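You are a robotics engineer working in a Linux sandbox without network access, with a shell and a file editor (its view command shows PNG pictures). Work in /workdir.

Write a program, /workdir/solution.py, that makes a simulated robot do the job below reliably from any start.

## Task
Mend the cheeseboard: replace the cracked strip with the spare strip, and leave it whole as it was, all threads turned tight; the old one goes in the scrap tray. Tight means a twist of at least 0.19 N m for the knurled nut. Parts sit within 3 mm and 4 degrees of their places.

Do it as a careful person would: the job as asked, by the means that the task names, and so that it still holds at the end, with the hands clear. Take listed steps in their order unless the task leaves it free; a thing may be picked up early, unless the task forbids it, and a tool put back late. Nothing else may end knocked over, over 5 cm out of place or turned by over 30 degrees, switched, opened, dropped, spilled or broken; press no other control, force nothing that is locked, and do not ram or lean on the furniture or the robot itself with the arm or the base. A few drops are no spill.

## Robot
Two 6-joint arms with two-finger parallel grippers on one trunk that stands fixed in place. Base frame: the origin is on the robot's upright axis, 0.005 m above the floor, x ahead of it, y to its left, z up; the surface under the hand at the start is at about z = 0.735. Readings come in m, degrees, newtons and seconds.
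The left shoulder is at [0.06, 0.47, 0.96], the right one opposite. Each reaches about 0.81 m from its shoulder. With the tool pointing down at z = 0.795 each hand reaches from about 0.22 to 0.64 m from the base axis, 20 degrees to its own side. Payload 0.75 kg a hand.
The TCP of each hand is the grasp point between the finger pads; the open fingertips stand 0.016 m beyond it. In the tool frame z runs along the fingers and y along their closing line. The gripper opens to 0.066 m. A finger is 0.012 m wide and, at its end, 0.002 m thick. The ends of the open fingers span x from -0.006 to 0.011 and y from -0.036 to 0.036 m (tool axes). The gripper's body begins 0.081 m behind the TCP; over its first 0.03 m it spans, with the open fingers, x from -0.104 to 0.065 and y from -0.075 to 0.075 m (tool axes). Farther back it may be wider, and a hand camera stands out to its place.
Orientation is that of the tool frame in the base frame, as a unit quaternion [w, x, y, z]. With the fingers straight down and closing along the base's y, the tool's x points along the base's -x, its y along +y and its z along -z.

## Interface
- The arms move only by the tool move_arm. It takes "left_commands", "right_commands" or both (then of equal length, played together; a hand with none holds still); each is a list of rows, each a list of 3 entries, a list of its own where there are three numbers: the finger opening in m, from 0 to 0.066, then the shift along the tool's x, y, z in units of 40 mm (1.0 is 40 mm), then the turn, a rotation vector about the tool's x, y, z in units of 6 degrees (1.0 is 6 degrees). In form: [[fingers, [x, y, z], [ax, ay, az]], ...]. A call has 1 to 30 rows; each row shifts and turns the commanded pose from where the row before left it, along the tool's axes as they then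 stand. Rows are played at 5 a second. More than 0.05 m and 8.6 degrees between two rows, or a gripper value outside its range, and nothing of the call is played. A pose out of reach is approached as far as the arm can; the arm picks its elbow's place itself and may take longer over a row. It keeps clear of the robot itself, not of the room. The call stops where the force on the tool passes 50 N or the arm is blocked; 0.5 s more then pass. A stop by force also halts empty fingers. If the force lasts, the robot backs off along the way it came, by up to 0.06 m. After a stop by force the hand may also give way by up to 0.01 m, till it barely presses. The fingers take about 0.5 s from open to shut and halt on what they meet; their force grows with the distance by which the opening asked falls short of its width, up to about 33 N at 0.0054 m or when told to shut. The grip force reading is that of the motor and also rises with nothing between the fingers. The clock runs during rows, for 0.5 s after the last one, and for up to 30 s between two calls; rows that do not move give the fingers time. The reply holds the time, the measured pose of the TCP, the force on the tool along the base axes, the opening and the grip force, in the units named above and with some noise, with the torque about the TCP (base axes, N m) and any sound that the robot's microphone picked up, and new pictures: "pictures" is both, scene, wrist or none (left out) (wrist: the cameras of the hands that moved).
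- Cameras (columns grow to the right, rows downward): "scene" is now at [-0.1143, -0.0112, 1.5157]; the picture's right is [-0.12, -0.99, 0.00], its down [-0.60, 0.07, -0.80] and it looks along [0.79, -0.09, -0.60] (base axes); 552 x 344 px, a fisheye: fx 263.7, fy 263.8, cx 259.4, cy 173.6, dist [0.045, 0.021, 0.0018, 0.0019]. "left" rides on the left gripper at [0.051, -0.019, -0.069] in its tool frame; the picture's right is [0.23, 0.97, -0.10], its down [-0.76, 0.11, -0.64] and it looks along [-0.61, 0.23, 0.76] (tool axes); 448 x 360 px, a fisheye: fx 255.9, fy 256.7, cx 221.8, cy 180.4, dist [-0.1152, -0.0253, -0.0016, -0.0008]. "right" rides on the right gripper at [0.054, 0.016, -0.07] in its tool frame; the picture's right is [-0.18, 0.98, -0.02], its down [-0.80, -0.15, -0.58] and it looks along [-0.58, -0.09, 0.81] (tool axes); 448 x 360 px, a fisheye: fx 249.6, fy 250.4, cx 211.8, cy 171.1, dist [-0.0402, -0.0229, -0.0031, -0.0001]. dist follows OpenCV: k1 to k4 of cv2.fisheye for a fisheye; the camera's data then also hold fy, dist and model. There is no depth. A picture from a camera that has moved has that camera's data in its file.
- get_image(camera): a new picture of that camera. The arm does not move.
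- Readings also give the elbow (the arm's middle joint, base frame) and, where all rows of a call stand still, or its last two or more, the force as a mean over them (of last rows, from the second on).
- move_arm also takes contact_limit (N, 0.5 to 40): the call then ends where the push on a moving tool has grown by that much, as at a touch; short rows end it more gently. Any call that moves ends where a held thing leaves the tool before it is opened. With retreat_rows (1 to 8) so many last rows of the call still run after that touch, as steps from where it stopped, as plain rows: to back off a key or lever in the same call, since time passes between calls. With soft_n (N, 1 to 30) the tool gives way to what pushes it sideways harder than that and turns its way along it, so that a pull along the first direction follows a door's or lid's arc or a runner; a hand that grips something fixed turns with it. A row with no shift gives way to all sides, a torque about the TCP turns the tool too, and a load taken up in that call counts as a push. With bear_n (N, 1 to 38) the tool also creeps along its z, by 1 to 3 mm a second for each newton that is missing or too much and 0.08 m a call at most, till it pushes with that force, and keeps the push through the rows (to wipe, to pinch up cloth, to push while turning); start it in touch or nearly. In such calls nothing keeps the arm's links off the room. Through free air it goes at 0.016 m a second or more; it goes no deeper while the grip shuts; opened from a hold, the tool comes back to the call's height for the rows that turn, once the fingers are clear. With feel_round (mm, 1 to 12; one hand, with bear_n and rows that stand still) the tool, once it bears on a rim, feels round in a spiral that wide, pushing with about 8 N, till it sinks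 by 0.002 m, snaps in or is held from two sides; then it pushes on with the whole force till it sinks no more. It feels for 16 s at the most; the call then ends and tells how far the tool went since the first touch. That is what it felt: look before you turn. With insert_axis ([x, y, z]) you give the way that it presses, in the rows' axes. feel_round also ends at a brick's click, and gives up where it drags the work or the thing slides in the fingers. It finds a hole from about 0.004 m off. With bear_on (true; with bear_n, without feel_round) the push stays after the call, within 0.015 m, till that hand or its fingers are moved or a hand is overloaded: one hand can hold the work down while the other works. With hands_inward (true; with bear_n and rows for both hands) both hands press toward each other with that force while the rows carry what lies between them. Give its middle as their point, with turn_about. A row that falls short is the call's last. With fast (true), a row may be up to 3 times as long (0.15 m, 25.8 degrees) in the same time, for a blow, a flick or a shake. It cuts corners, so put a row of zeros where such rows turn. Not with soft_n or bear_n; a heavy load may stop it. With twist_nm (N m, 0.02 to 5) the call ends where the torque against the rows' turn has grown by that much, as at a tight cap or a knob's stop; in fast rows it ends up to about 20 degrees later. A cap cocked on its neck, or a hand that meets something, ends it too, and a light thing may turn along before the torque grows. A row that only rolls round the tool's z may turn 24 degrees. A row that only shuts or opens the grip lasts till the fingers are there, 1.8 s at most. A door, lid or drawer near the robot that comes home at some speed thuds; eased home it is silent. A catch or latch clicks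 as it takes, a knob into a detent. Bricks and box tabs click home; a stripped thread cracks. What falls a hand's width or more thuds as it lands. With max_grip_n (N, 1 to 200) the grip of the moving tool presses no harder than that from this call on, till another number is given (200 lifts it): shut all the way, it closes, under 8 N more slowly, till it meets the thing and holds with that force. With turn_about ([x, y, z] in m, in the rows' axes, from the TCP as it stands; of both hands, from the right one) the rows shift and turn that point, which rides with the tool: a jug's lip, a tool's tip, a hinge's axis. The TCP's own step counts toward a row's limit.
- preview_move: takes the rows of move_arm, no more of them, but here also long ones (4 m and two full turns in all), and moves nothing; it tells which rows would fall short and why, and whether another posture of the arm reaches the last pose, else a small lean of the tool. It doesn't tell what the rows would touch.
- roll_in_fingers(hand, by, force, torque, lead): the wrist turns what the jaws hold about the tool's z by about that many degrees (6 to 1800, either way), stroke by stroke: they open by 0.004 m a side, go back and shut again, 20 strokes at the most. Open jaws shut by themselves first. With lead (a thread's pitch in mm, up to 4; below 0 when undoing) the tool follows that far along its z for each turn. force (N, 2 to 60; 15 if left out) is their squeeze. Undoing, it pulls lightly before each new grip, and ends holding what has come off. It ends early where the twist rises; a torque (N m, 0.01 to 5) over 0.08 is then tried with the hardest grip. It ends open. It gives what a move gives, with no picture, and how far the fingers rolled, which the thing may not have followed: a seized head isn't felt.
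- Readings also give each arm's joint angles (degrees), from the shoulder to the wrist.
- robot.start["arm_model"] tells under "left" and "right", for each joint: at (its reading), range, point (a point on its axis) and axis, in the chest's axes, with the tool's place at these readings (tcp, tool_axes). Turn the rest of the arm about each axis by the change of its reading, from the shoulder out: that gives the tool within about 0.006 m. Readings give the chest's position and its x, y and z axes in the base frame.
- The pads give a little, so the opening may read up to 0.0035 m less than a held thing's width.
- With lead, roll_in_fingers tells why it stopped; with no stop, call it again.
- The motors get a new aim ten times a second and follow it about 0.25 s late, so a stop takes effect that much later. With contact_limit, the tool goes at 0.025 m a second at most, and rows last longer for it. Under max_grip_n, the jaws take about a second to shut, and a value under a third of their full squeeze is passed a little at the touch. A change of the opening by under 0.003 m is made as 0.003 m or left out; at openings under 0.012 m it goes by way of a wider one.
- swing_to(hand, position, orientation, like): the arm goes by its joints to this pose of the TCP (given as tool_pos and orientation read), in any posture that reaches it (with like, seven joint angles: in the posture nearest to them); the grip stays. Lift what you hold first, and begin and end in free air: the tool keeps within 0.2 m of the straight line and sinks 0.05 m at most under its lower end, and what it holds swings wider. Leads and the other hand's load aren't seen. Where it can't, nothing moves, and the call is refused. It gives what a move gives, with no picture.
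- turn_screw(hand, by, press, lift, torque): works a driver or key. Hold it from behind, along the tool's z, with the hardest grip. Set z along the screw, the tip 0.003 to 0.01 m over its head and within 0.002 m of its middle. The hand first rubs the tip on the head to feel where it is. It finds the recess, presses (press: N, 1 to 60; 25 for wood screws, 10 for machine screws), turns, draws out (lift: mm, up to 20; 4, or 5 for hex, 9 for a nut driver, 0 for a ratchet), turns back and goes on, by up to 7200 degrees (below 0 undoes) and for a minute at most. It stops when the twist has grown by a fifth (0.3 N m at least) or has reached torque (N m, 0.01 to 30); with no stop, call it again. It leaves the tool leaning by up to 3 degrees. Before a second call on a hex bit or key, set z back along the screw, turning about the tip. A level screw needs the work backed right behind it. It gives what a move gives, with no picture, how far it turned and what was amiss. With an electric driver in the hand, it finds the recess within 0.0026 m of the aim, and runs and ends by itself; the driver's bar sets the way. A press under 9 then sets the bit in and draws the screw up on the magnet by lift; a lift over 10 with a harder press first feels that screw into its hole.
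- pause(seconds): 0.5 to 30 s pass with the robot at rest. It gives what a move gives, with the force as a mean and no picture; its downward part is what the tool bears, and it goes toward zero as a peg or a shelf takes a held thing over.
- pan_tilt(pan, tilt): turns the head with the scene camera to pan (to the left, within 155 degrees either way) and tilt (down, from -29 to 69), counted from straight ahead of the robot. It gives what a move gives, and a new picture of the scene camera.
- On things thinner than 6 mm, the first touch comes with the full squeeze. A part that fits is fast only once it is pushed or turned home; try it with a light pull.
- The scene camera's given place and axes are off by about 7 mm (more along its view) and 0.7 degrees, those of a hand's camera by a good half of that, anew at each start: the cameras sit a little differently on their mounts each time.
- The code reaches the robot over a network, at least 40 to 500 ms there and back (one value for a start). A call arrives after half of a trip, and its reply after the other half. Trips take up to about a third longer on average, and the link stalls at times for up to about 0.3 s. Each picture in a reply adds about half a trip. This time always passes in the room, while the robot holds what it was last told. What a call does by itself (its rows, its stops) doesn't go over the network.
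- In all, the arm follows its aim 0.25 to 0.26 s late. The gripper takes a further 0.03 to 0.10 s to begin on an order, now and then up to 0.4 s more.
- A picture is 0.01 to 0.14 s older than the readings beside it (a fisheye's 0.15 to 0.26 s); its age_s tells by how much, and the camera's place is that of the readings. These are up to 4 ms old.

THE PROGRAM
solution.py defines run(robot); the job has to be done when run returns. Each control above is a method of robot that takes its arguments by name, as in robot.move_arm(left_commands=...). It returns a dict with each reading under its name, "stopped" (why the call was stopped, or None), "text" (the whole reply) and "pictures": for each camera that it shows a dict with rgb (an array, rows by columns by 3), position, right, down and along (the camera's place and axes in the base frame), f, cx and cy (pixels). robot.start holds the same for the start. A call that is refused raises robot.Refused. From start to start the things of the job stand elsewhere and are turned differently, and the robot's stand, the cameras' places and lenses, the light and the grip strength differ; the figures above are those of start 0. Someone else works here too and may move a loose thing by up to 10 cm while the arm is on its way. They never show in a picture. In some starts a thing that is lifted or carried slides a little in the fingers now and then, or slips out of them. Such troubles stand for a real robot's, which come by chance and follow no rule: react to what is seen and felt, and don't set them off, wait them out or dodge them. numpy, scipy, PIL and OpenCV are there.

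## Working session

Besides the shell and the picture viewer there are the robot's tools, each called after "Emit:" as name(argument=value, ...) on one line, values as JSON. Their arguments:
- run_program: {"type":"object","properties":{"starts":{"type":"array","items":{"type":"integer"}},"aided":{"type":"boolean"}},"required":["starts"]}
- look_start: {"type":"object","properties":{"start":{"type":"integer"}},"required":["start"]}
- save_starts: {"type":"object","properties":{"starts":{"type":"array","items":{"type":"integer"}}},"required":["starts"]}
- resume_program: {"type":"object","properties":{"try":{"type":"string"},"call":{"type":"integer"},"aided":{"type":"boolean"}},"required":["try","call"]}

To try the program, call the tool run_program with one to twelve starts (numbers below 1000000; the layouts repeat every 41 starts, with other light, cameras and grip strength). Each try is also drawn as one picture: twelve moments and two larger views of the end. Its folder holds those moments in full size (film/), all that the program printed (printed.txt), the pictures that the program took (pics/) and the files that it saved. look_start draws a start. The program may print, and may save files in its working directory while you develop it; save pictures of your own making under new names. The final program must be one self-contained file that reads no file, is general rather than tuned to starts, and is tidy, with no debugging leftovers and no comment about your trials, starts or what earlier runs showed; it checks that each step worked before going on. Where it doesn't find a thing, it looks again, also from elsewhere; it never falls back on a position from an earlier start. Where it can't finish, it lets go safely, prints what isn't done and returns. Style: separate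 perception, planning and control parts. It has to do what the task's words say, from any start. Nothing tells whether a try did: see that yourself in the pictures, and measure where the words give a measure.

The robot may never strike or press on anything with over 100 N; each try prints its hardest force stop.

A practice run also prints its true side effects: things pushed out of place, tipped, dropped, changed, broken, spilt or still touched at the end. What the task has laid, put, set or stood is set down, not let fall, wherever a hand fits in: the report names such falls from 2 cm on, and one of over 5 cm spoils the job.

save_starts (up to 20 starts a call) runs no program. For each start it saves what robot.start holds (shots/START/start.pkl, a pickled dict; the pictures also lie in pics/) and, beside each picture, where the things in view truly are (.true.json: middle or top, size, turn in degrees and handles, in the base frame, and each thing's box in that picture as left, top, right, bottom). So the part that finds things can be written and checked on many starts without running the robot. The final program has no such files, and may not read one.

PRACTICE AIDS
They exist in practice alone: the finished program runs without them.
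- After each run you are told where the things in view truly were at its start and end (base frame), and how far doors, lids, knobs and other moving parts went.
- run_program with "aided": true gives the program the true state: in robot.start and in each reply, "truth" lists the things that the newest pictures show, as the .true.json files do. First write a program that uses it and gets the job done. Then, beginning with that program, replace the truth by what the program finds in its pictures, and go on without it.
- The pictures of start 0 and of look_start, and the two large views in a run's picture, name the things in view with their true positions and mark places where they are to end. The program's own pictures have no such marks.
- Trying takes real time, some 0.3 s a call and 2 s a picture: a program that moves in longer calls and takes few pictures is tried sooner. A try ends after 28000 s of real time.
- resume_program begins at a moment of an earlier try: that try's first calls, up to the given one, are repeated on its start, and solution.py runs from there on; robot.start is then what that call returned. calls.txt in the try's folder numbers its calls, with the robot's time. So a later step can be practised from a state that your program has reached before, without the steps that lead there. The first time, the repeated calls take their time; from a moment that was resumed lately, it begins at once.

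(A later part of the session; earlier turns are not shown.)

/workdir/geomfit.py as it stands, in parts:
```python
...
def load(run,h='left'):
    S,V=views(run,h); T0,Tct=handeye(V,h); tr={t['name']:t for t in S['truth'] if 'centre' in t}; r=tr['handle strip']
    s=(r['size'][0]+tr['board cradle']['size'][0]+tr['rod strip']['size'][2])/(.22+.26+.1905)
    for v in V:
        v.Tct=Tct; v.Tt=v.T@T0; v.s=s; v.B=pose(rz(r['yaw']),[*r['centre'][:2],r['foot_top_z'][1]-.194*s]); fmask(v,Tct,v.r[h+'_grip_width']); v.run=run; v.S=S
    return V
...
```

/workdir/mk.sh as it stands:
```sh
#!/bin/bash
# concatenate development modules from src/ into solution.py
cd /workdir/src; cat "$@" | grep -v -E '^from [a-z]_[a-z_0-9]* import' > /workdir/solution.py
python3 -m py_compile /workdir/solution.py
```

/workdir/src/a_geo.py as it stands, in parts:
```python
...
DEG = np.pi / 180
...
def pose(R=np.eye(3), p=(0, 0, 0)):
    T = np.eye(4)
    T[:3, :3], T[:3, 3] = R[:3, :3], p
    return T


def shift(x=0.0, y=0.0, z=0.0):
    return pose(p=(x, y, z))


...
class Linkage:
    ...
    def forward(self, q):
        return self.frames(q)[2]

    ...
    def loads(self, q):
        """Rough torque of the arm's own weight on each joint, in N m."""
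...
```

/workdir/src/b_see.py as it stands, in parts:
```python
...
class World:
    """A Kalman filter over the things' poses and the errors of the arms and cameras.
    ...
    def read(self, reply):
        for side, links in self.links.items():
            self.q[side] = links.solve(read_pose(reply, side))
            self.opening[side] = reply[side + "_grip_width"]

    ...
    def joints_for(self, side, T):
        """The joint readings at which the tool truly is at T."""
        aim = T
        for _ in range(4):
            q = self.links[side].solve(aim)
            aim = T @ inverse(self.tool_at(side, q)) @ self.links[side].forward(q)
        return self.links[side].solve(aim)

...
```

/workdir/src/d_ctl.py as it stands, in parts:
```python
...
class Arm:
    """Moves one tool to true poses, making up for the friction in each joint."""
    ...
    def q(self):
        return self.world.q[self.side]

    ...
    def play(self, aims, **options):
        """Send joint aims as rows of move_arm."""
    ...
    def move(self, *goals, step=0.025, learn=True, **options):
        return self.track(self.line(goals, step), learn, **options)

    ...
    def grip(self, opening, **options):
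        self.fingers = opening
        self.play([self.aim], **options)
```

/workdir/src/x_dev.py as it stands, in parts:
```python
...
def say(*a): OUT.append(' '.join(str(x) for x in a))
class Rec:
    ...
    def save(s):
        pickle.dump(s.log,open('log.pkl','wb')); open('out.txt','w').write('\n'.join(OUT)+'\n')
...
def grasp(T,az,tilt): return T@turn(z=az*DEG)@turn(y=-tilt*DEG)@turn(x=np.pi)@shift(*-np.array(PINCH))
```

View /workdir/runs/007_start1/film.png

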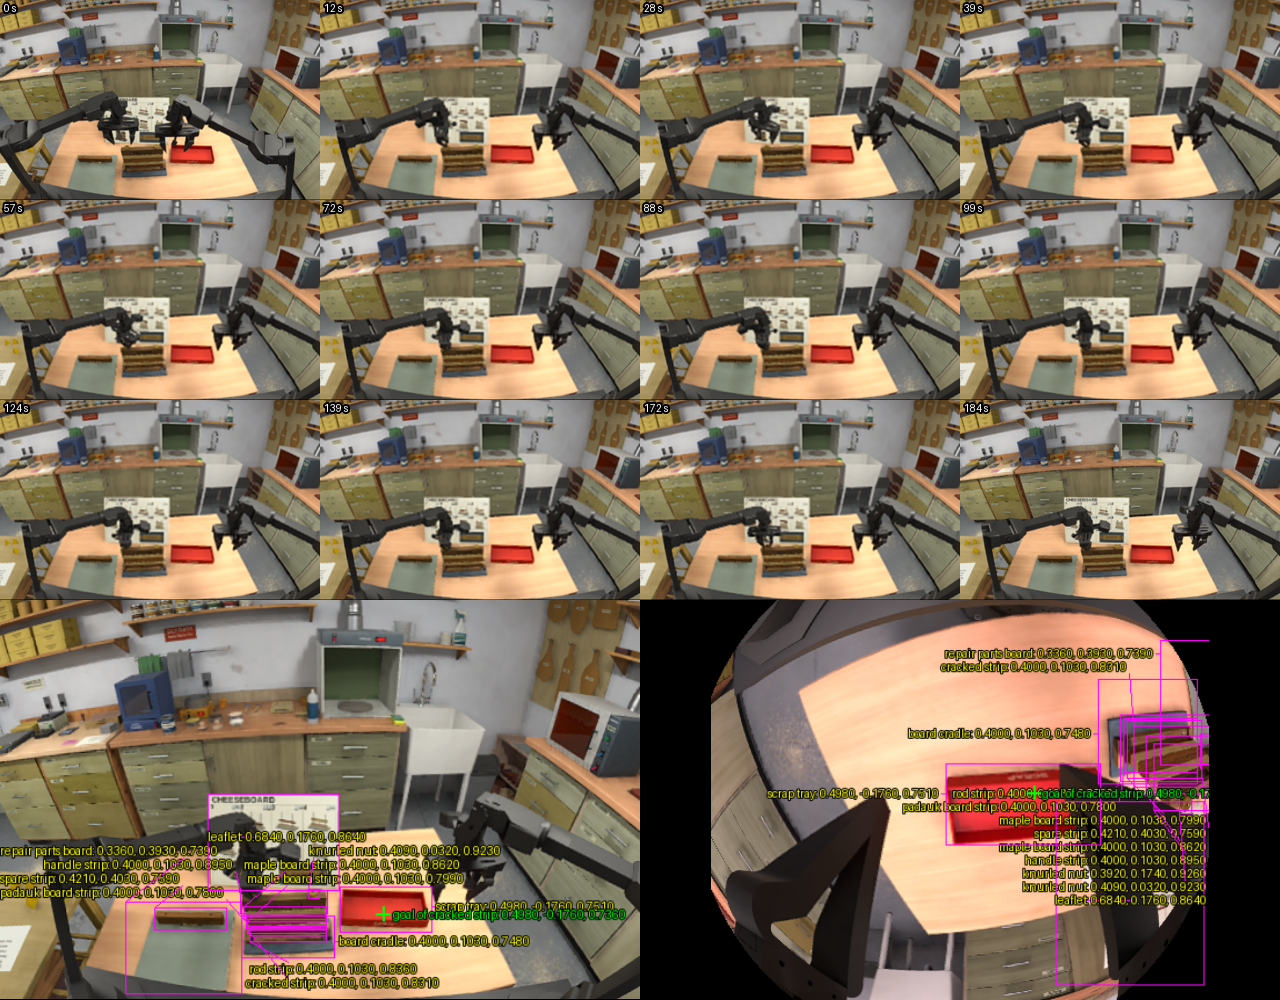

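View /workdir/runs/007_start1/o119.jpg

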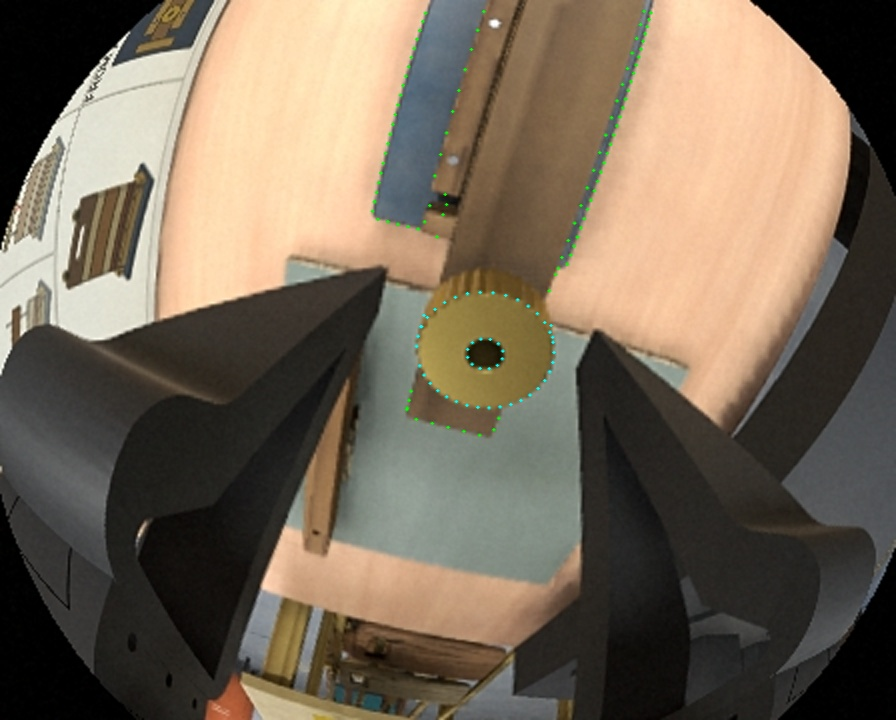

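```bash
cd /workdir && cat > src/x_e4.py <<'EOF'
from x_dev import *
def run(robot):
    R=Rec(robot)
    try: main(R)
    except Exception: say(traceback.format_exc())
    finally: R.save()
def main(R):
    W=World(R.start); L=Arm(R,W,'left'); Rt=Arm(R,W,'right')
    Rt.move(shift(0,-.25,0)@Rt.pose)
    data=[]
    rng=np.random.default_rng(0)
    for (x,y,z,az,tilt) in [(.4,.18,1.0,-90,0),(.48,.08,1.0,-90,20),(.35,.1,1.0,-140,0),(.42,.42,.86,-90,10),(.28,.42,.86,-90,10),(.45,.3,1.0,-170,0)]:
        g=grasp(shift(x,y,z),az,tilt)
        L.move(grasp(shift(*L.pose[:2,3],1.03),az,tilt),grasp(shift(x,y,1.03),az,tilt),g)
        t=W.joints_for('left',g); s0=rng.choice([-1,1],6)
        for s in (s0,-s0):
            way=(s>0).astype(int); final=t+L.lead[way,range(6)]; band=L.lead[1]-L.lead[0]
            for k in range(3):
                L.play([final-s*(band+.3*DEG)]*2+[final-s*.3*DEG,final-s*.15*DEG,final-s*.05*DEG,final])
                say(len(R.log)-1,s,(L.pose[:3,3]-g[:3,3])*1000,'lag',(L.aim-L.q)/DEG)
                data.append((L.q,s,L.aim-L.q,L.links.loads(L.q)))
                final=final+t-L.q
            L.lead[way,range(6)]=L.aim-L.q
            W.read(R.pause(seconds=1.5)); say('  pause',(L.pose[:3,3]-g[:3,3])*1000)
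            L.grip(.04 if L.fingers>.05 else .066); say('  grip',(L.pose[:3,3]-g[:3,3])*1000,'lag',(L.aim-L.q)/DEG)
    pickle.dump(data,open('data.pkl','wb'))
EOF
./mk.sh a_geo.py b_see.py d_ctl.py x_dev.py x_e4.py
```

```text
(no output)
```

Emit:
run_program(starts=[1,2])

```text
start 1: the program ran to its end; ended at 46 s after 23 calls; force stops 0; side effects: none; picture: runs/008_start1/film.png
truly, at the start (base frame, m): rod strip middle [0.4, 0.103, 0.836], turned -83.0 degrees; padauk board strip middle [0.4, 0.103, 0.78], turned -83.0 degrees; maple board strip middle [0.4, 0.103, 0.799], turned -83.0 degrees; spare strip middle [0.421, 0.403, 0.759], turned -83.0 degrees; maple board strip middle [0.4, 0.103, 0.862], turned -83.0 degrees; handle strip middle [0.4, 0.103, 0.895], turned -83.0 degrees; knurled nut middle [0.392, 0.174, 0.923], turned -83.0 degrees; knurled nut middle [0.409, 0.032, 0.923], turned -83.0 degrees; cracked strip middle [0.4, 0.103, 0.831], turned -83.0 degrees; scrap tray top [0.498, -0.176, 0.736], turned -93.0 degrees; board cradle middle [0.4, 0.103, 0.748], turned -83.0 degrees; repair parts board middle [0.336, 0.393, 0.739], turned -83.0 degrees; scrap tray middle [0.498, -0.176, 0.751], turned -93.0 degrees; leaflet middle [0.684, 0.176, 0.864], turned -89.0 degrees
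truly, at the end (base frame, m): rod strip middle [0.4, 0.103, 0.836], turned -83.0 degrees; padauk board strip middle [0.4, 0.103, 0.78], turned -83.0 degrees; maple board strip middle [0.4, 0.103, 0.799], turned -83.0 degrees; spare strip middle [0.421, 0.403, 0.759], turned -83.0 degrees; maple board strip middle [0.4, 0.103, 0.862], turned -83.0 degrees; handle strip middle [0.4, 0.103, 0.895], turned -83.0 degrees; knurled nut middle [0.392, 0.174, 0.923], turned -83.0 degrees; knurled nut middle [0.409, 0.032, 0.923], turned -83.0 degrees; cracked strip middle [0.4, 0.103, 0.831], turned -83.0 degrees; scrap tray top [0.498, -0.176, 0.736], turned -93.0 degrees; board cradle middle [0.4, 0.103, 0.748], turned -83.0 degrees; leaflet middle [0.684, 0.176, 0.864], turned -89.0 degrees; scrap tray middle [0.498, -0.176, 0.751], turned -93.0 degrees; repair parts board middle [0.336, 0.393, 0.739], turned -83.0 degrees

start 2: the program ran to its end; ended at 50 s after 23 calls; force stops 0; side effects: none; picture: runs/008_start2/film.png
truly, at the start (base frame, m): rod strip middle [0.419, 0.138, 0.859], turned -93.0 degrees; padauk board strip middle [0.419, 0.138, 0.799], turned -93.0 degrees; maple board strip middle [0.419, 0.138, 0.82], turned -93.0 degrees; spare strip middle [0.5, 0.429, 0.776], turned -93.0 degrees; maple board strip middle [0.419, 0.138, 0.888], turned -93.0 degrees; handle strip middle [0.419, 0.138, 0.924], turned -93.0 degrees; knurled nut middle [0.423, 0.216, 0.955], turned -93.0 degrees; knurled nut middle [0.414, 0.061, 0.955], turned -93.0 degrees; cracked strip middle [0.419, 0.138, 0.854], turned -93.0 degrees; scrap tray top [0.388, -0.221, 0.75], turned -97.0 degrees; repair parts board middle [0.407, 0.434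, 0.754], turned -93.0 degrees; scrap tray middle [0.388, -0.221, 0.767], turned -97.0 degrees; board cradle middle [0.419, 0.138, 0.764], turned -93.0 degrees; leaflet middle [0.673, 0.163, 0.879], turned -92.0 degrees
truly, at the end (base frame, m): rod strip middle [0.419, 0.138, 0.859], turned -93.0 degrees; padauk board strip middle [0.419, 0.138, 0.799], turned -93.0 degrees; maple board strip middle [0.419, 0.138, 0.82], turned -93.0 degrees; spare strip middle [0.5, 0.429, 0.776], turned -93.0 degrees; maple board strip middle [0.419, 0.138, 0.888], turned -93.0 degrees; handle strip middle [0.419, 0.138, 0.924], turned -93.0 degrees; knurled nut middle [0.423, 0.216, 0.955], turned -93.0 degrees; knurled nut middle [0.414, 0.061, 0.955], turned -93.0 degrees; cracked strip middle [0.419, 0.138, 0.854], turned -93.0 degrees; scrap tray top [0.388, -0.221, 0.75], turned -97.0 degrees; board cradle middle [0.419, 0.138, 0.764], turned -93.0 degrees; leaflet middle [0.673, 0.163, 0.879], turned -92.0 degrees; scrap tray middle [0.388, -0.221, 0.767], turned -97.0 degrees; repair parts board middle [0.407, 0.434, 0.754], turned -93.0 degrees
```

```bash
cd /workdir && cat runs/008_start1/out.txt runs/008_start2/out.txt | cut -c1-200
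```

```text
3 [ 1  1  1 -1 -1 -1] [-0.81  0.2  -0.3 ] lag [ 0.17  0.74  0.25 -0.1  -0.3  -0.04]
4 [ 1  1  1 -1 -1 -1] [ 0.91 -1.   -1.  ] lag [ 0.15  0.37  0.62  0.   -0.42 -0.23]
5 [ 1  1  1 -1 -1 -1] [-0.09 -0.    1.39] lag [ 0.1   0.56  0.61  0.14 -0.38 -0.45]
  pause [-0.09 -0.    1.39]
  grip [0.39 0.5  0.8 ] lag [ 0.11  0.47  0.62 -0.1  -0.4  -0.1 ]
8 [-1 -1 -1  1  1  1] [ 1.  -0.2 -0.1] lag [-0.36 -1.67  0.12  0.23 -0.26  0.03]
9 [-1 -1 -1  1  1  1] [-0.81  0.1   0.6 ] lag [-0.25 -1.43 -0.11  0.13 -0.13  0.3 ]
10 [-1 -1 -1  1  1  1] [-0.2  -0.1   0.59] lag [-0.28 -1.33 -0.14  0.25 -0.1   0.27]
  pause [-0.2  -0.1   0.59]
  grip [-0.59 -0.4   1.1 ] lag [-0.12 -1.29 -0.11  0.02 -0.15  0.28]
14 [-1 -1 -1  1  1  1] [ 1.1   0.53 -3.81] lag [-0.4  -1.89 -0.05  0.39 -0.16 -0.08]
15 [-1 -1 -1  1  1  1] [-0.5  -0.57  1.49] lag [-0.19 -1.96  0.44 -0.02 -0.53  0.41]
16 [-1 -1 -1  1  1  1] [ 0.5   0.52 -1.62] lag [-0.31 -2.05  0.26  0.12 -0.42  0.32]
  pause [ 0.6   0.42 -0.42]
  grip [ 0.41  0.22 -0.42] lag [-0.29 -2.05  0.47  0.16 -0.55  0.05]
19 [ 1  1  1 -1 -1 -1] [ 0.49  0.93 -2.11] lag [-0.04  0.35  0.61  0.15 -0.47 -0.36]
20 [ 1  1  1 -1 -1 -1] [-0.4  -0.67 -1.61] lag [ 0.16  0.33  0.39 -0.23 -0.22 -0.14]
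21 [ 1  1  1 -1 -1 -1] [-0.1   0.32  2.28] lag [ 0.13  0.35  0.8  -0.2  -0.63 -0.14]
  pause [-0.1   0.32  1.98]
  grip [ 0.39  0.03 -0.51] lag [ 0.11 -0.06  1.   -0.16 -0.73  0.24]
Traceback (most recent call last):
  File "solution.py", line 738, in run
    try: main(R)
         ~~~~^^^
  File "solution.py", line 748, in main
    L.move(grasp(shift(*L.pose[:2,3],1.03),az,tilt),grasp(shift(x,y,1.03),az,tilt),g)
    ~~~~~~^^^^^^^^^^^^^^^^^^^^^^^^^^^^^^^^^^^^^^^^^^^^^^^^^^^^^^^^^^^^^^^^^^^^^^^^^^^
  File "solution.py", line 685, in move
    return self.track(self.line(goals, step), learn, **options)
                      ~~~~~~~~~^^^^^^^^^^^^^
  File "solution.py", line 681, in line
    raise Trouble(f"the {self.side} arm cannot follow a path")
<run_path>.Trouble: the left arm cannot follow a path

3 [ 1  1  1 -1 -1 -1] [ 0.31 -0.   -2.68] lag [ 0.39  0.11  0.31 -0.58 -0.07 -0.33]
4 [ 1  1  1 -1 -1 -1] [-0.22  0.6   1.5 ] lag [ 0.29  0.23  0.41 -0.46 -0.31  0.06]
5 [ 1  1  1 -1 -1 -1] [ 0.91 -0.1   1.29] lag [ 0.16  0.33  0.52 -0.32 -0.18 -0.48]
  pause [ 0.81 -0.2   1.29]
  grip [ 0.61 -0.2  -0.8 ] lag [ 0.17  0.    0.6  -0.24 -0.4  -0.24]
8 [-1 -1 -1  1  1  1] [ 0.59 -0.3  -1.39] lag [-0.04 -1.71 -0.07 -0.18 -0.13  0.46]
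9 [-1 -1 -1  1  1  1] [-0.3 -0.   0. ] lag [ 0.03 -1.65 -0.15 -0.29 -0.1   0.62]
10 [-1 -1 -1  1  1  1] [-0.09  0.5   1.1 ] lag [ 0.04 -1.47 -0.21 -0.4  -0.09  0.31]
  pause [-0.09  0.5   1.1 ]
  grip [-0.08  0.4   1.1 ] lag [ 0.05 -1.48 -0.19 -0.4  -0.1  -0.  ]
14 [-1 -1 -1  1  1  1] [ 1.9  -0.58  1.98] lag [ 0.01 -1.65  0.75 -0.47 -0.41  0.55]
15 [-1 -1 -1  1  1  1] [ 0.    0.33 -6.51] lag [-0.09 -2.17  0.48 -0.25 -0.39  0.08]
16 [-1 -1 -1  1  1  1] [-0.32 -0.57 -4.01] lag [-0.03 -2.5   0.33 -0.22 -0.31  0.47]
  pause [-0.32 -0.57 -4.01]
  grip [-0.91 -0.97 -2.9 ] lag [ 0.15 -2.33  0.29 -0.57 -0.26  0.42]
19 [ 1  1  1 -1 -1 -1] [-0.11 -0.07 -5.1 ] lag [ 0.28  0.08 -0.03 -0.6  -0.01 -0.34]
20 [ 1  1  1 -1 -1 -1] [-0.   -0.38  0.18] lag [ 0.31 -0.09  0.32 -0.61 -0.25 -0.17]
21 [ 1  1  1 -1 -1 -1] [ 0.5  -0.78  2.98] lag [ 0.29 -0.36  1.33 -0.47 -0.86 -0.08]
  pause [ 0.6  -0.68  2.88]
  grip [ 0.69 -0.58  2.88] lag [ 0.27 -0.45  1.48 -0.49 -0.99  0.17]
Traceback (most recent call last):
  File "solution.py", line 738, in run
    try: main(R)
         ~~~~^^^
  File "solution.py", line 748, in main
    L.move(grasp(shift(*L.pose[:2,3],1.03),az,tilt),grasp(shift(x,y,1.03),az,tilt),g)
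    ~~~~~~^^^^^^^^^^^^^^^^^^^^^^^^^^^^^^^^^^^^^^^^^^^^^^^^^^^^^^^^^^^^^^^^^^^^^^^^^^^
  File "solution.py", line 685, in move
    return self.track(self.line(goals, step), learn, **options)
                      ~~~~~~~~~^^^^^^^^^^^^^
  File "solution.py", line 681, in line
    raise Trouble(f"the {self.side} arm cannot follow a path")
<run_path>.Trouble: the left arm cannot follow a path
```

```bash
cd /workdir && cat > src/x_e4.py <<'EOF'
from x_dev import *
def run(robot):
    R=Rec(robot)
    try: main(R)
    except Exception: say(traceback.format_exc())
    finally: R.save()
def main(R):
    W=World(R.start); L=Arm(R,W,'left'); Rt=Arm(R,W,'right')
    Rt.move(shift(0,-.25,0)@Rt.pose)
    data={}
    g=grasp(shift(.42,.16,1.03),-90,10)
    L.move(g)
    def rec(k): data.setdefault(k,[]).append((L.aim.copy(),L.q.copy(),L.links.forward(L.aim)[:3,3],np.array(L.reply['left_tool_pos']),np.array(L.reply['left_elbow']),np.array(L.reply['left_joint angles'])))
    for j in (0,1,2):
        e=np.eye(6)[j]
        L.play([L.aim+e*DEG*k for k in (1,2,2.5,2.8,3)]); rec(j)
        for k in range(22):
            L.play([L.aim+e*.03*DEG]); rec(j)
    for k in range(10):
        L.play([L.aim]); rec('zero')
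    for k in range(6):
        L.play([L.aim]*6); rec('zero6')
    a=L.aim.copy()
    for k in range(10):
        L.play([a-np.array([1,3,1.5,0,0,0])*DEG*f for f in (1,1,.3,.15,.05,0)]); rec('rep')
    for k in range(8):
        L.grip(.04 if L.fingers>.05 else .066); rec('grip')
    pickle.dump(data,open('data.pkl','wb'))
EOF
./mk.sh a_geo.py b_see.py d_ctl.py x_dev.py x_e4.py
```

```text
(no output)
```

Emit:
run_program(starts=[1], aided=true)

```text
start 1: the program ran to its end; ended at 114 s after 105 calls; force stops 0; side effects: none; picture: runs/009_start1/film.png
truly, at the start (base frame, m): rod strip middle [0.4, 0.103, 0.836], turned -83.0 degrees; padauk board strip middle [0.4, 0.103, 0.78], turned -83.0 degrees; maple board strip middle [0.4, 0.103, 0.799], turned -83.0 degrees; spare strip middle [0.421, 0.403, 0.759], turned -83.0 degrees; maple board strip middle [0.4, 0.103, 0.862], turned -83.0 degrees; handle strip middle [0.4, 0.103, 0.895], turned -83.0 degrees; knurled nut middle [0.392, 0.174, 0.923], turned -83.0 degrees; knurled nut middle [0.409, 0.032, 0.923], turned -83.0 degrees; cracked strip middle [0.4, 0.103, 0.831], turned -83.0 degrees; scrap tray top [0.498, -0.176, 0.736], turned -93.0 degrees; board cradle middle [0.4, 0.103, 0.748], turned -83.0 degrees; repair parts board middle [0.336, 0.393, 0.739], turned -83.0 degrees; scrap tray middle [0.498, -0.176, 0.751], turned -93.0 degrees; leaflet middle [0.684, 0.176, 0.864], turned -89.0 degrees
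truly, at the end (base frame, m): rod strip middle [0.4, 0.103, 0.836], turned -83.0 degrees; padauk board strip middle [0.4, 0.103, 0.78], turned -83.0 degrees; maple board strip middle [0.4, 0.103, 0.799], turned -83.0 degrees; spare strip middle [0.421, 0.403, 0.759], turned -83.0 degrees; maple board strip middle [0.4, 0.103, 0.862], turned -83.0 degrees; handle strip middle [0.4, 0.103, 0.895], turned -83.0 degrees; knurled nut middle [0.392, 0.174, 0.923], turned -83.0 degrees; knurled nut middle [0.409, 0.032, 0.923], turned -83.0 degrees; cracked strip middle [0.4, 0.103, 0.831], turned -83.0 degrees; scrap tray top [0.498, -0.176, 0.736], turned -93.0 degrees; board cradle middle [0.4, 0.103, 0.748], turned -83.0 degrees; leaflet middle [0.684, 0.176, 0.864], turned -89.0 degrees; repair parts board middle [0.336, 0.393, 0.739], turned -83.0 degrees; scrap tray middle [0.498, -0.176, 0.751], turned -93.0 degrees
```

```bash
cd /workdir && python3 - <<'EOF'
import pickle,numpy as np
np.set_printoptions(precision=2,suppress=True,linewidth=200)
d=pickle.load(open('runs/009_start1/data.pkl','rb'))
for k,v in d.items():
    print(k)
    a0,q0,c0,p0,e0,j0=v[0]
    for a,q,c,p,e,j in v:
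        print('  ',round((a-a0)[k]*57.3,2) if k in(0,1,2) else '',(q-q0)*57.3,(c-c0)*1e3,(p-p0)*1e3,(e-e0)*1e3, j-j0)
EOF
```

```text
0
   0.0 [0. 0. 0. 0. 0. 0.] [0. 0. 0.] [0. 0. 0.] [0. 0. 0.] [0. 0. 0. 0. 0. 0. 0.]
   0.03 [ 0.07  0.02 -0.02 -0.01  0.    0.07] [0.15 0.2  0.  ] [ 0.4  0.4 -0.1] [0. 0. 0.] [-0.1  0.   0.   0.   0.   0.   0. ]
   0.06 [ 0.07  0.02 -0.02 -0.01  0.    0.07] [0.3 0.4 0. ] [ 0.4  0.4 -0.1] [0. 0. 0.] [-0.1  0.   0.   0.   0.   0.   0. ]
   0.09 [ 0.07  0.02 -0.02 -0.01  0.    0.07] [0.45 0.6  0.  ] [ 0.4  0.4 -0.1] [0. 0. 0.] [-0.1  0.   0.   0.   0.   0.   0. ]
   0.12 [ 0.17  0.16 -0.16 -0.01  0.02  0.  ] [0.6  0.79 0.  ] [ 1.4  0.7 -0.4] [ 1.2 -0.2 -0.8] [-0.2  0.2  0.  -0.2  0.   0.   0. ]
   0.15 [ 0.17  0.16 -0.16 -0.01  0.02  0.  ] [0.75 0.99 0.  ] [ 1.4  0.7 -0.4] [ 1.2 -0.2 -0.8] [-0.2  0.2  0.  -0.2  0.   0.   0. ]
   0.18 [ 0.17  0.16 -0.16 -0.01  0.02  0.  ] [0.9  1.19 0.  ] [ 1.4  0.7 -0.4] [ 1.2 -0.2 -0.8] [-0.2  0.2  0.  -0.2  0.   0.   0. ]
   0.21 [ 0.14  0.12 -0.11  0.24 -0.07 -0.34] [1.05 1.39 0.  ] [ 1.8  1.2 -0.5] [ 1.2 -0.2 -0.8] [-0.2  0.2  0.  -0.2 -0.2  0.   0.2]
   0.24 [ 0.15  0.17 -0.18  0.24 -0.04 -0.34] [1.19 1.59 0.  ] [ 2.   1.1 -0.5] [ 1.2 -0.2 -0.8] [-0.2  0.2  0.  -0.2 -0.2 -0.1  0.2]
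   0.27 [ 0.15  0.19 -0.21  0.24 -0.03 -0.34] [1.34 1.79 0.  ] [ 2.1  1.1 -0.5] [ 1.2 -0.2 -0.8] [-0.2  0.2  0.  -0.2 -0.2 -0.1  0.2]
   0.3 [ 0.15  0.19 -0.21  0.24 -0.03 -0.34] [1.49 1.99 0.  ] [ 2.1  1.1 -0.5] [ 1.2 -0.2 -0.8] [-0.2  0.2  0.  -0.2 -0.2 -0.1  0.2]
   0.33 [ 0.26  0.2  -0.18  0.22 -0.05 -0.22] [1.64 2.19 0.  ] [ 2.6  1.8 -0.7] [ 1.2 -0.2 -0.8] [-0.3  0.2  0.  -0.2 -0.2 -0.1  0.2]
   0.36 [ 0.26  0.2  -0.18  0.22 -0.05 -0.22] [1.79 2.39 0.  ] [ 2.6  1.8 -0.7] [ 1.2 -0.2 -0.8] [-0.3  0.2  0.  -0.2 -0.2 -0.1  0.2]
   0.39 [ 0.35  0.22 -0.21  0.21 -0.04 -0.22] [1.94 2.59 0.  ] [ 3.1  2.3 -0.7] [ 1.2 -0.2 -0.8] [-0.4  0.2  0.  -0.2 -0.2 -0.1  0.2]
   0.42 [ 0.36  0.21 -0.2   0.21 -0.04 -0.21] [2.08 2.78 0.  ] [ 3.1  2.4 -0.7] [ 1.2 -0.2 -0.8] [-0.4  0.2  0.  -0.2 -0.2 -0.1  0.2]
   0.45 [ 0.36  0.21 -0.2   0.21 -0.04 -0.21] [2.23 2.98 0.  ] [ 3.1  2.4 -0.7] [ 1.2 -0.2 -0.8] [-0.4  0.2  0.  -0.2 -0.2 -0.1  0.2]
   0.48 [ 0.44  0.3  -0.38  0.23  0.17 -0.23] [2.38 3.18 0.  ] [ 3.5  3.  -0.5] [ 1.1  0.9 -1. ] [-0.5  0.2  0.  -0.2 -0.2 -0.1  0.2]
   0.51 [ 0.44  0.3  -0.38  0.23  0.17 -0.23] [2.53 3.38 0.  ] [ 3.5  3.  -0.5] [ 1.1  0.9 -1. ] [-0.5  0.2  0.  -0.2 -0.2 -0.1  0.2]
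   0.54 [ 0.44  0.3  -0.38  0.23  0.17 -0.23] [2.68 3.58 0.  ] [ 3.5  3.  -0.5] [ 1.1  0.9 -1. ] [-0.5  0.2  0.  -0.2 -0.2 -0.1  0.2]
   0.57 [ 0.52  0.29 -0.35  0.32  0.03 -0.13] [2.82 3.78 0.  ] [ 4.4  3.6 -0.6] [ 1.1  0.9 -1. ] [-0.6  0.2  0.  -0.2 -0.2 -0.1  0.1]
   0.6 [ 0.52  0.29 -0.35  0.32  0.03 -0.13] [2.97 3.98 0.  ] [ 4.4  3.6 -0.6] [ 1.1  0.9 -1. ] [-0.6  0.2  0.  -0.2 -0.2 -0.1  0.1]
   0.63 [ 0.52  0.29 -0.35  0.32  0.03 -0.13] [3.12 4.18 0.  ] [ 4.4  3.6 -0.6] [ 1.1  0.9 -1. ] [-0.6  0.2  0.  -0.2 -0.2 -0.1  0.1]
   0.66 [ 0.9   0.14 -0.16 -0.06 -0.03 -0.08] [3.27 4.38 0.  ] [ 5.   5.3 -0.2] [ 2.2  0.9 -1.1] [-0.9  0.2  0.  -0.2  0.1 -0.1  0. ]
1
   0.0 [0. 0. 0. 0. 0. 0.] [0. 0. 0.] [0. 0. 0.] [0. 0. 0.] [0. 0. 0. 0. 0. 0. 0.]
   0.03 [ 0.    0.    0.02 -0.   -0.02  0.  ] [ 0.02 -0.02 -0.25] [ 0.   0.  -0.1] [0. 0. 0.] [0. 0. 0. 0. 0. 0. 0.]
   0.06 [-0.02  0.1   0.01  0.02  0.   -0.01] [ 0.05 -0.03 -0.5 ] [ 0.  -0.1 -0.9] [ 0.9  0.  -0.1] [0. 0. 0. 0. 0. 0. 0.]
   0.09 [-0.02  0.1   0.01  0.02  0.   -0.01] [ 0.07 -0.05 -0.75] [ 0.  -0.1 -0.9] [ 0.9  0.  -0.1] [0.  0.1 0.  0.  0.  0.  0. ]
   0.12 [-0.02  0.1   0.01  0.02  0.   -0.01] [ 0.1  -0.06 -1.  ] [ 0.  -0.1 -0.9] [ 0.9  0.  -0.1] [0.  0.1 0.  0.  0.  0.  0. ]
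   0.15 [-0.02  0.1   0.01  0.02  0.   -0.01] [ 0.12 -0.08 -1.25] [ 0.  -0.1 -0.9] [ 0.9  0.  -0.1] [0.  0.1 0.  0.  0.  0.  0. ]
   0.18 [-0.02  0.1   0.01  0.02  0.   -0.01] [ 0.14 -0.09 -1.5 ] [ 0.  -0.1 -0.9] [ 0.9  0.  -0.1] [0.  0.1 0.  0.  0.  0.  0. ]
   0.21 [-0.02  0.15 -0.05  0.02  0.01 -0.01] [ 0.17 -0.11 -1.75] [ 0.2 -0.2 -1. ] [ 0.9  0.  -0.1] [0.  0.1 0.  0.  0.  0.  0. ]
   0.24 [-0.02  0.15 -0.05  0.02  0.01 -0.01] [ 0.19 -0.12 -2.  ] [ 0.2 -0.2 -1. ] [ 0.9  0.  -0.1] [0.  0.1 0.  0.  0.  0.  0. ]
   0.27 [0.01 0.53 0.05 0.   0.13 0.04] [ 0.21 -0.14 -2.25] [ 0.   0.1 -4.7] [ 1.9 -0.9 -1. ] [0.  0.5 0.  0.  0.  0.2 0. ]
   0.3 [0.01 0.53 0.05 0.   0.13 0.04] [ 0.24 -0.15 -2.5 ] [ 0.   0.1 -4.7] [ 1.9 -0.9 -1. ] [0.  0.5 0.  0.  0.  0.2 0. ]
   0.33 [0.01 0.53 0.05 0.   0.13 0.04] [ 0.26 -0.17 -2.75] [ 0.   0.1 -4.7] [ 1.9 -0.9 -1. ] [0.  0.5 0.  0.  0.  0.2 0. ]
   0.36 [0.02 0.55 0.09 0.   0.06 0.06] [ 0.28 -0.18 -3.  ] [ 0.1  0.1 -5.1] [ 1.9 -0.9 -1. ] [0.  0.6 0.  0.  0.  0.2 0. ]
   0.39 [0.02 0.55 0.09 0.   0.06 0.06] [ 0.31 -0.2  -3.25] [ 0.1  0.1 -5.1] [ 1.9 -0.9 -1. ] [0.  0.6 0.  0.  0.  0.2 0. ]
   0.42 [0.02 0.55 0.09 0.   0.06 0.06] [ 0.33 -0.21 -3.5 ] [ 0.1  0.1 -5.1] [ 1.9 -0.9 -1. ] [0.  0.6 0.  0.  0.  0.2 0. ]
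   0.45 [0.02 0.55 0.09 0.   0.06 0.06] [ 0.35 -0.23 -3.75] [ 0.1  0.1 -5.1] [ 1.9 -0.9 -1. ] [0.  0.6 0.  0.  0.  0.2 0. ]
   0.48 [0.02 0.55 0.09 0.   0.06 0.06] [ 0.37 -0.24 -4.  ] [ 0.1  0.1 -5.1] [ 1.9 -0.9 -1. ] [0.  0.6 0.  0.  0.  0.2 0. ]
   0.51 [0.02 0.55 0.09 0.   0.06 0.06] [ 0.4  -0.26 -4.25] [ 0.1  0.1 -5.1] [ 1.9 -0.9 -1. ] [0.  0.6 0.  0.  0.  0.2 0. ]
   0.54 [0.02 0.55 0.09 0.   0.06 0.06] [ 0.42 -0.27 -4.5 ] [ 0.1  0.1 -5.1] [ 1.9 -0.9 -1. ] [0.  0.6 0.  0.  0.  0.2 0. ]
   0.57 [0.02 0.55 0.09 0.   0.06 0.06] [ 0.44 -0.29 -4.75] [ 0.1  0.1 -5.1] [ 1.9 -0.9 -1. ] [0.  0.6 0.  0.  0.  0.2 0. ]
   0.6 [0.02 0.55 0.09 0.   0.06 0.06] [ 0.46 -0.3  -5.  ] [ 0.1  0.1 -5.1] [ 1.9 -0.9 -1. ] [0.  0.6 0.  0.  0.  0.2 0. ]
   0.63 [0.02 0.55 0.09 0.   0.06 0.06] [ 0.48 -0.31 -5.25] [ 0.1  0.1 -5.1] [ 1.9 -0.9 -1. ] [0.  0.6 0.  0.  0.  0.2 0. ]
   0.66 [0.01 0.58 0.05 0.   0.08 0.05] [ 0.51 -0.33 -5.5 ] [ 0.2  0.  -5.1] [ 1.9 -0.9 -1. ] [0.  0.6 0.  0.  0.  0.1 0. ]
2
   0.0 [0. 0. 0. 0. 0. 0.] [0. 0. 0.] [0. 0. 0.] [0. 0. 0.] [0. 0. 0. 0. 0. 0. 0.]
   0.03 [-0.02 -0.01  0.01  0.   -0.01 -0.02] [-0.1   0.06 -0.16] [-0.1 -0.1  0. ] [0. 0. 0.] [0. 0. 0. 0. 0. 0. 0.]
   0.06 [-0.02 -0.01  0.01  0.   -0.01 -0.02] [-0.19  0.13 -0.31] [-0.1 -0.1  0. ] [0. 0. 0.] [0. 0. 0. 0. 0. 0. 0.]
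   0.09 [-0.07 -0.08  0.39  0.15 -0.12 -0.05] [-0.29  0.19 -0.47] [-1.   0.6 -1.5] [0. 0. 0.] [ 0.   0.   0.   0.3  0.  -0.1  0. ]
   0.12 [-0.01 -0.1   0.44  0.02 -0.22  0.03] [-0.39  0.25 -0.62] [-0.8  0.5 -1.5] [0. 0. 0.] [ 0.   0.   0.   0.3  0.  -0.1  0. ]
   0.15 [-0.02 -0.09  0.42  0.02 -0.22  0.02] [-0.49  0.32 -0.78] [-0.8  0.4 -1.5] [0. 0. 0.] [ 0.   0.   0.   0.3  0.  -0.1  0. ]
   0.18 [-0.02 -0.09  0.42  0.02 -0.22  0.02] [-0.58  0.38 -0.93] [-0.8  0.4 -1.5] [0. 0. 0.] [ 0.   0.   0.   0.3  0.  -0.1  0. ]
   0.21 [-0.02 -0.09  0.42  0.02 -0.22  0.02] [-0.68  0.44 -1.09] [-0.8  0.4 -1.5] [0. 0. 0.] [ 0.   0.   0.   0.3  0.  -0.1  0. ]
   0.24 [-0.03  0.01  0.78  0.08 -0.34 -0.04] [-0.78  0.51 -1.24] [-1.5  1.  -4.2] [0. 0. 0.] [ 0.   0.   0.   0.8  0.  -0.4  0. ]
   0.27 [-0.03  0.01  0.78  0.08 -0.34 -0.04] [-0.88  0.57 -1.4 ] [-1.5  1.  -4.2] [0. 0. 0.] [ 0.   0.   0.   0.8  0.  -0.4  0. ]
   0.3 [-0.03  0.01  0.78  0.08 -0.34 -0.04] [-0.97  0.63 -1.56] [-1.5  1.  -4.2] [0. 0. 0.] [ 0.   0.   0.   0.8  0.  -0.4  0. ]
   0.33 [-0.03  0.01  0.78  0.08 -0.34 -0.04] [-1.07  0.7  -1.71] [-1.5  1.  -4.2] [0. 0. 0.] [ 0.   0.   0.   0.8  0.  -0.4  0. ]
   0.36 [-0.04 -0.03  0.91  0.08 -0.42 -0.03] [-1.17  0.76 -1.87] [-1.7  1.1 -4.5] [0. 0. 0.] [ 0.   0.   0.   0.9  0.  -0.4  0. ]
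   0.39 [-0.04 -0.03  0.91  0.08 -0.42 -0.03] [-1.27  0.82 -2.02] [-1.7  1.1 -4.5] [0. 0. 0.] [ 0.   0.   0.   0.9  0.  -0.4  0. ]
   0.42 [-0.04 -0.03  0.91  0.08 -0.42 -0.03] [-1.37  0.89 -2.18] [-1.7  1.1 -4.5] [0. 0. 0.] [ 0.   0.   0.   0.9  0.  -0.4  0. ]
   0.45 [-0.04 -0.03  0.91  0.08 -0.42 -0.03] [-1.46  0.95 -2.33] [-1.7  1.1 -4.5] [0. 0. 0.] [ 0.   0.   0.   0.9  0.  -0.4  0. ]
   0.48 [-0.06 -0.02  1.    0.1  -0.42 -0.05] [-1.56  1.01 -2.49] [-2.1  1.2 -5.1] [0. 0. 0.] [ 0.   0.   0.   1.   0.  -0.4  0. ]
   0.51 [-0.02  0.03  0.96  0.01 -0.3  -0.01] [-1.66  1.08 -2.64] [-2.3  1.3 -5.3] [0. 0. 0.] [ 0.   0.   0.   1.1  0.  -0.4  0. ]
   0.54 [-0.02  0.03  0.96  0.01 -0.3  -0.01] [-1.76  1.14 -2.79] [-2.3  1.3 -5.3] [0. 0. 0.] [ 0.   0.   0.   1.1  0.  -0.4  0. ]
   0.57 [-0.01 -0.    1.15  0.03 -0.33  0.02] [-1.86  1.21 -2.95] [-2.7  1.8 -6. ] [0. 0. 0.] [ 0.   0.   0.   1.2  0.  -0.4  0. ]
   0.6 [-0.01 -0.    1.15  0.03 -0.33  0.02] [-1.95  1.27 -3.1 ] [-2.7  1.8 -6. ] [0. 0. 0.] [ 0.   0.   0.   1.2  0.  -0.4  0. ]
   0.63 [-0.01 -0.    1.15  0.03 -0.33  0.02] [-2.05  1.33 -3.26] [-2.7  1.8 -6. ] [0. 0. 0.] [ 0.   0.   0.   1.2  0.  -0.4  0. ]
   0.66 [-0.01 -0.    1.15  0.03 -0.33  0.02] [-2.15  1.4  -3.41] [-2.7  1.8 -6. ] [0. 0. 0.] [ 0.   0.   0.   1.2  0.  -0.4  0. ]
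zero
    [0. 0. 0. 0. 0. 0.] [0. 0. 0.] [0. 0. 0.] [0. 0. 0.] [0. 0. 0. 0. 0. 0. 0.]
    [0. 0. 0. 0. 0. 0.] [0. 0. 0.] [0. 0. 0.] [0. 0. 0.] [0. 0. 0. 0. 0. 0. 0.]
    [0. 0. 0. 0. 0. 0.] [0. 0. 0.] [0. 0. 0.] [0. 0. 0.] [0. 0. 0. 0. 0. 0. 0.]
    [0. 0. 0. 0. 0. 0.] [0. 0. 0.] [0. 0. 0.] [0. 0. 0.] [0. 0. 0. 0. 0. 0. 0.]
    [0. 0. 0. 0. 0. 0.] [0. 0. 0.] [0. 0. 0.] [0. 0. 0.] [0. 0. 0. 0. 0. 0. 0.]
    [0. 0. 0. 0. 0. 0.] [0. 0. 0.] [0. 0. 0.] [0. 0. 0.] [0. 0. 0. 0. 0. 0. 0.]
    [0. 0. 0. 0. 0. 0.] [0. 0. 0.] [0. 0. 0.] [0. 0. 0.] [0. 0. 0. 0. 0. 0. 0.]
    [0. 0. 0. 0. 0. 0.] [0. 0. 0.] [0. 0. 0.] [0. 0. 0.] [0. 0. 0. 0. 0. 0. 0.]
    [0. 0. 0. 0. 0. 0.] [0. 0. 0.] [0. 0. 0.] [0. 0. 0.] [0. 0. 0. 0. 0. 0. 0.]
    [0. 0. 0. 0. 0. 0.] [0. 0. 0.] [0. 0. 0.] [0. 0. 0.] [0. 0. 0. 0. 0. 0. 0.]
zero6
    [0. 0. 0. 0. 0. 0.] [0. 0. 0.] [0. 0. 0.] [0. 0. 0.] [0. 0. 0. 0. 0. 0. 0.]
    [0. 0. 0. 0. 0. 0.] [0. 0. 0.] [0. 0. 0.] [0. 0. 0.] [0. 0. 0. 0. 0. 0. 0.]
    [0. 0. 0. 0. 0. 0.] [0. 0. 0.] [0. 0. 0.] [0. 0. 0.] [0. 0. 0. 0. 0. 0. 0.]
    [0. 0. 0. 0. 0. 0.] [0. 0. 0.] [0. 0. 0.] [0. 0. 0.] [0. 0. 0. 0. 0. 0. 0.]
    [0. 0. 0. 0. 0. 0.] [0. 0. 0.] [0. 0. 0.] [0. 0. 0.] [0. 0. 0. 0. 0. 0. 0.]
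    [0. 0. 0. 0. 0. 0.] [0. 0. 0.] [0. 0. 0.] [0. 0. 0.] [0. 0. 0. 0. 0. 0. 0.]
rep
    [0. 0. 0. 0. 0. 0.] [0. 0. 0.] [0. 0. 0.] [0. 0. 0.] [0. 0. 0. 0. 0. 0. 0.]
    [ 0.11 -0.17  0.25 -0.07  0.17 -0.05] [0. 0. 0.] [-1.   1.4  0.1] [-0.9  1.1  0.2] [-0.1 -0.1  0.   0.3  0.1  0.1  0. ]
    [ 0.11  0.04 -0.17 -0.11  0.16  0.09] [0. 0. 0.] [0.4 0.3 0.6] [0.2 0.1 0.3] [-0.1  0.1  0.  -0.1  0.1  0.1  0. ]
    [ 0.06  0.19 -0.31 -0.18  0.4   0.04] [0. 0. 0.] [-0.1 -0.1  0.2] [0.2 0.1 0.3] [-0.1  0.1  0.  -0.1  0.2  0.2  0. ]
    [ 0.04 -0.13  0.21 -0.11 -0.05  0.06] [0. 0. 0.] [-0.6  0.3  0. ] [0.  1.2 0.2] [-0.1 -0.1  0.   0.2  0.1  0.  -0.1]
    [-0.02 -0.2   0.33  0.02 -0.01  0.15] [0. 0. 0.] [-1.2  0.7 -0.1] [-0.8  1.1  0.1] [ 0.  -0.1  0.   0.3  0.   0.1 -0.2]
    [ 0.14  0.18 -0.12 -0.09  0.09  0.14] [0. 0. 0.] [ 0.7  0.5 -0.8] [ 1.2  0.  -1. ] [-0.1  0.2  0.   0.   0.1  0.  -0.1]
    [ 0.07  0.14 -0.18 -0.09  0.18  0.06] [0. 0. 0.] [ 0.3  0.1 -0.2] [0.  0.1 0.1] [-0.1  0.1  0.   0.   0.1  0.1 -0.1]
    [ 0.01 -0.18  0.41  0.02 -0.11  0.03] [0. 0. 0.] [-1.   0.8 -0.7] [-1.   0.2  0.2] [ 0.  -0.1  0.   0.3  0.   0.  -0.1]
    [ 0.17  0.07 -0.23 -0.13  0.09  0.16] [0. 0. 0.] [1.1 0.4 0.7] [-0.1  1.   0.2] [-0.2  0.   0.  -0.1  0.1  0.  -0.2]
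grip
    [0. 0. 0. 0. 0. 0.] [0. 0. 0.] [0. 0. 0.] [0. 0. 0.] [0. 0. 0. 0. 0. 0. 0.]
    [ 0.05  0.2  -0.13  0.06  0.27  0.04] [0. 0. 0.] [ 0.1  0.7 -1. ] [0. 0. 0.] [0.  0.1 0.  0.1 0.  0.1 0. ]
    [ 0.1   0.09  0.15 -0.06  0.14  0.19] [0. 0. 0.] [-0.5  1.  -1.5] [0. 0. 0.] [ 0.   0.1  0.   0.3  0.   0.1 -0.1]
    [ 0.1   0.09  0.15 -0.06  0.14  0.19] [0. 0. 0.] [-0.5  1.  -1.5] [0. 0. 0.] [0.  0.1 0.  0.2 0.  0.1 0. ]
    [ 0.1   0.09  0.15 -0.06  0.14  0.19] [0. 0. 0.] [-0.5  1.  -1.5] [0. 0. 0.] [0.  0.1 0.  0.2 0.  0.1 0. ]
    [ 0.1   0.09  0.15 -0.06  0.14  0.19] [0. 0. 0.] [-0.5  1.  -1.5] [0. 0. 0.] [0.  0.1 0.  0.2 0.  0.1 0. ]
    [ 0.1   0.09  0.15 -0.06  0.14  0.19] [0. 0. 0.] [-0.5  1.  -1.5] [0. 0. 0.] [0.  0.1 0.  0.2 0.  0.1 0. ]
    [ 0.1   0.09  0.15 -0.06  0.14  0.19] [0. 0. 0.] [-0.5  1.  -1.5] [0. 0. 0.] [0.  0.1 0.  0.2 0.  0.1 0. ]
```

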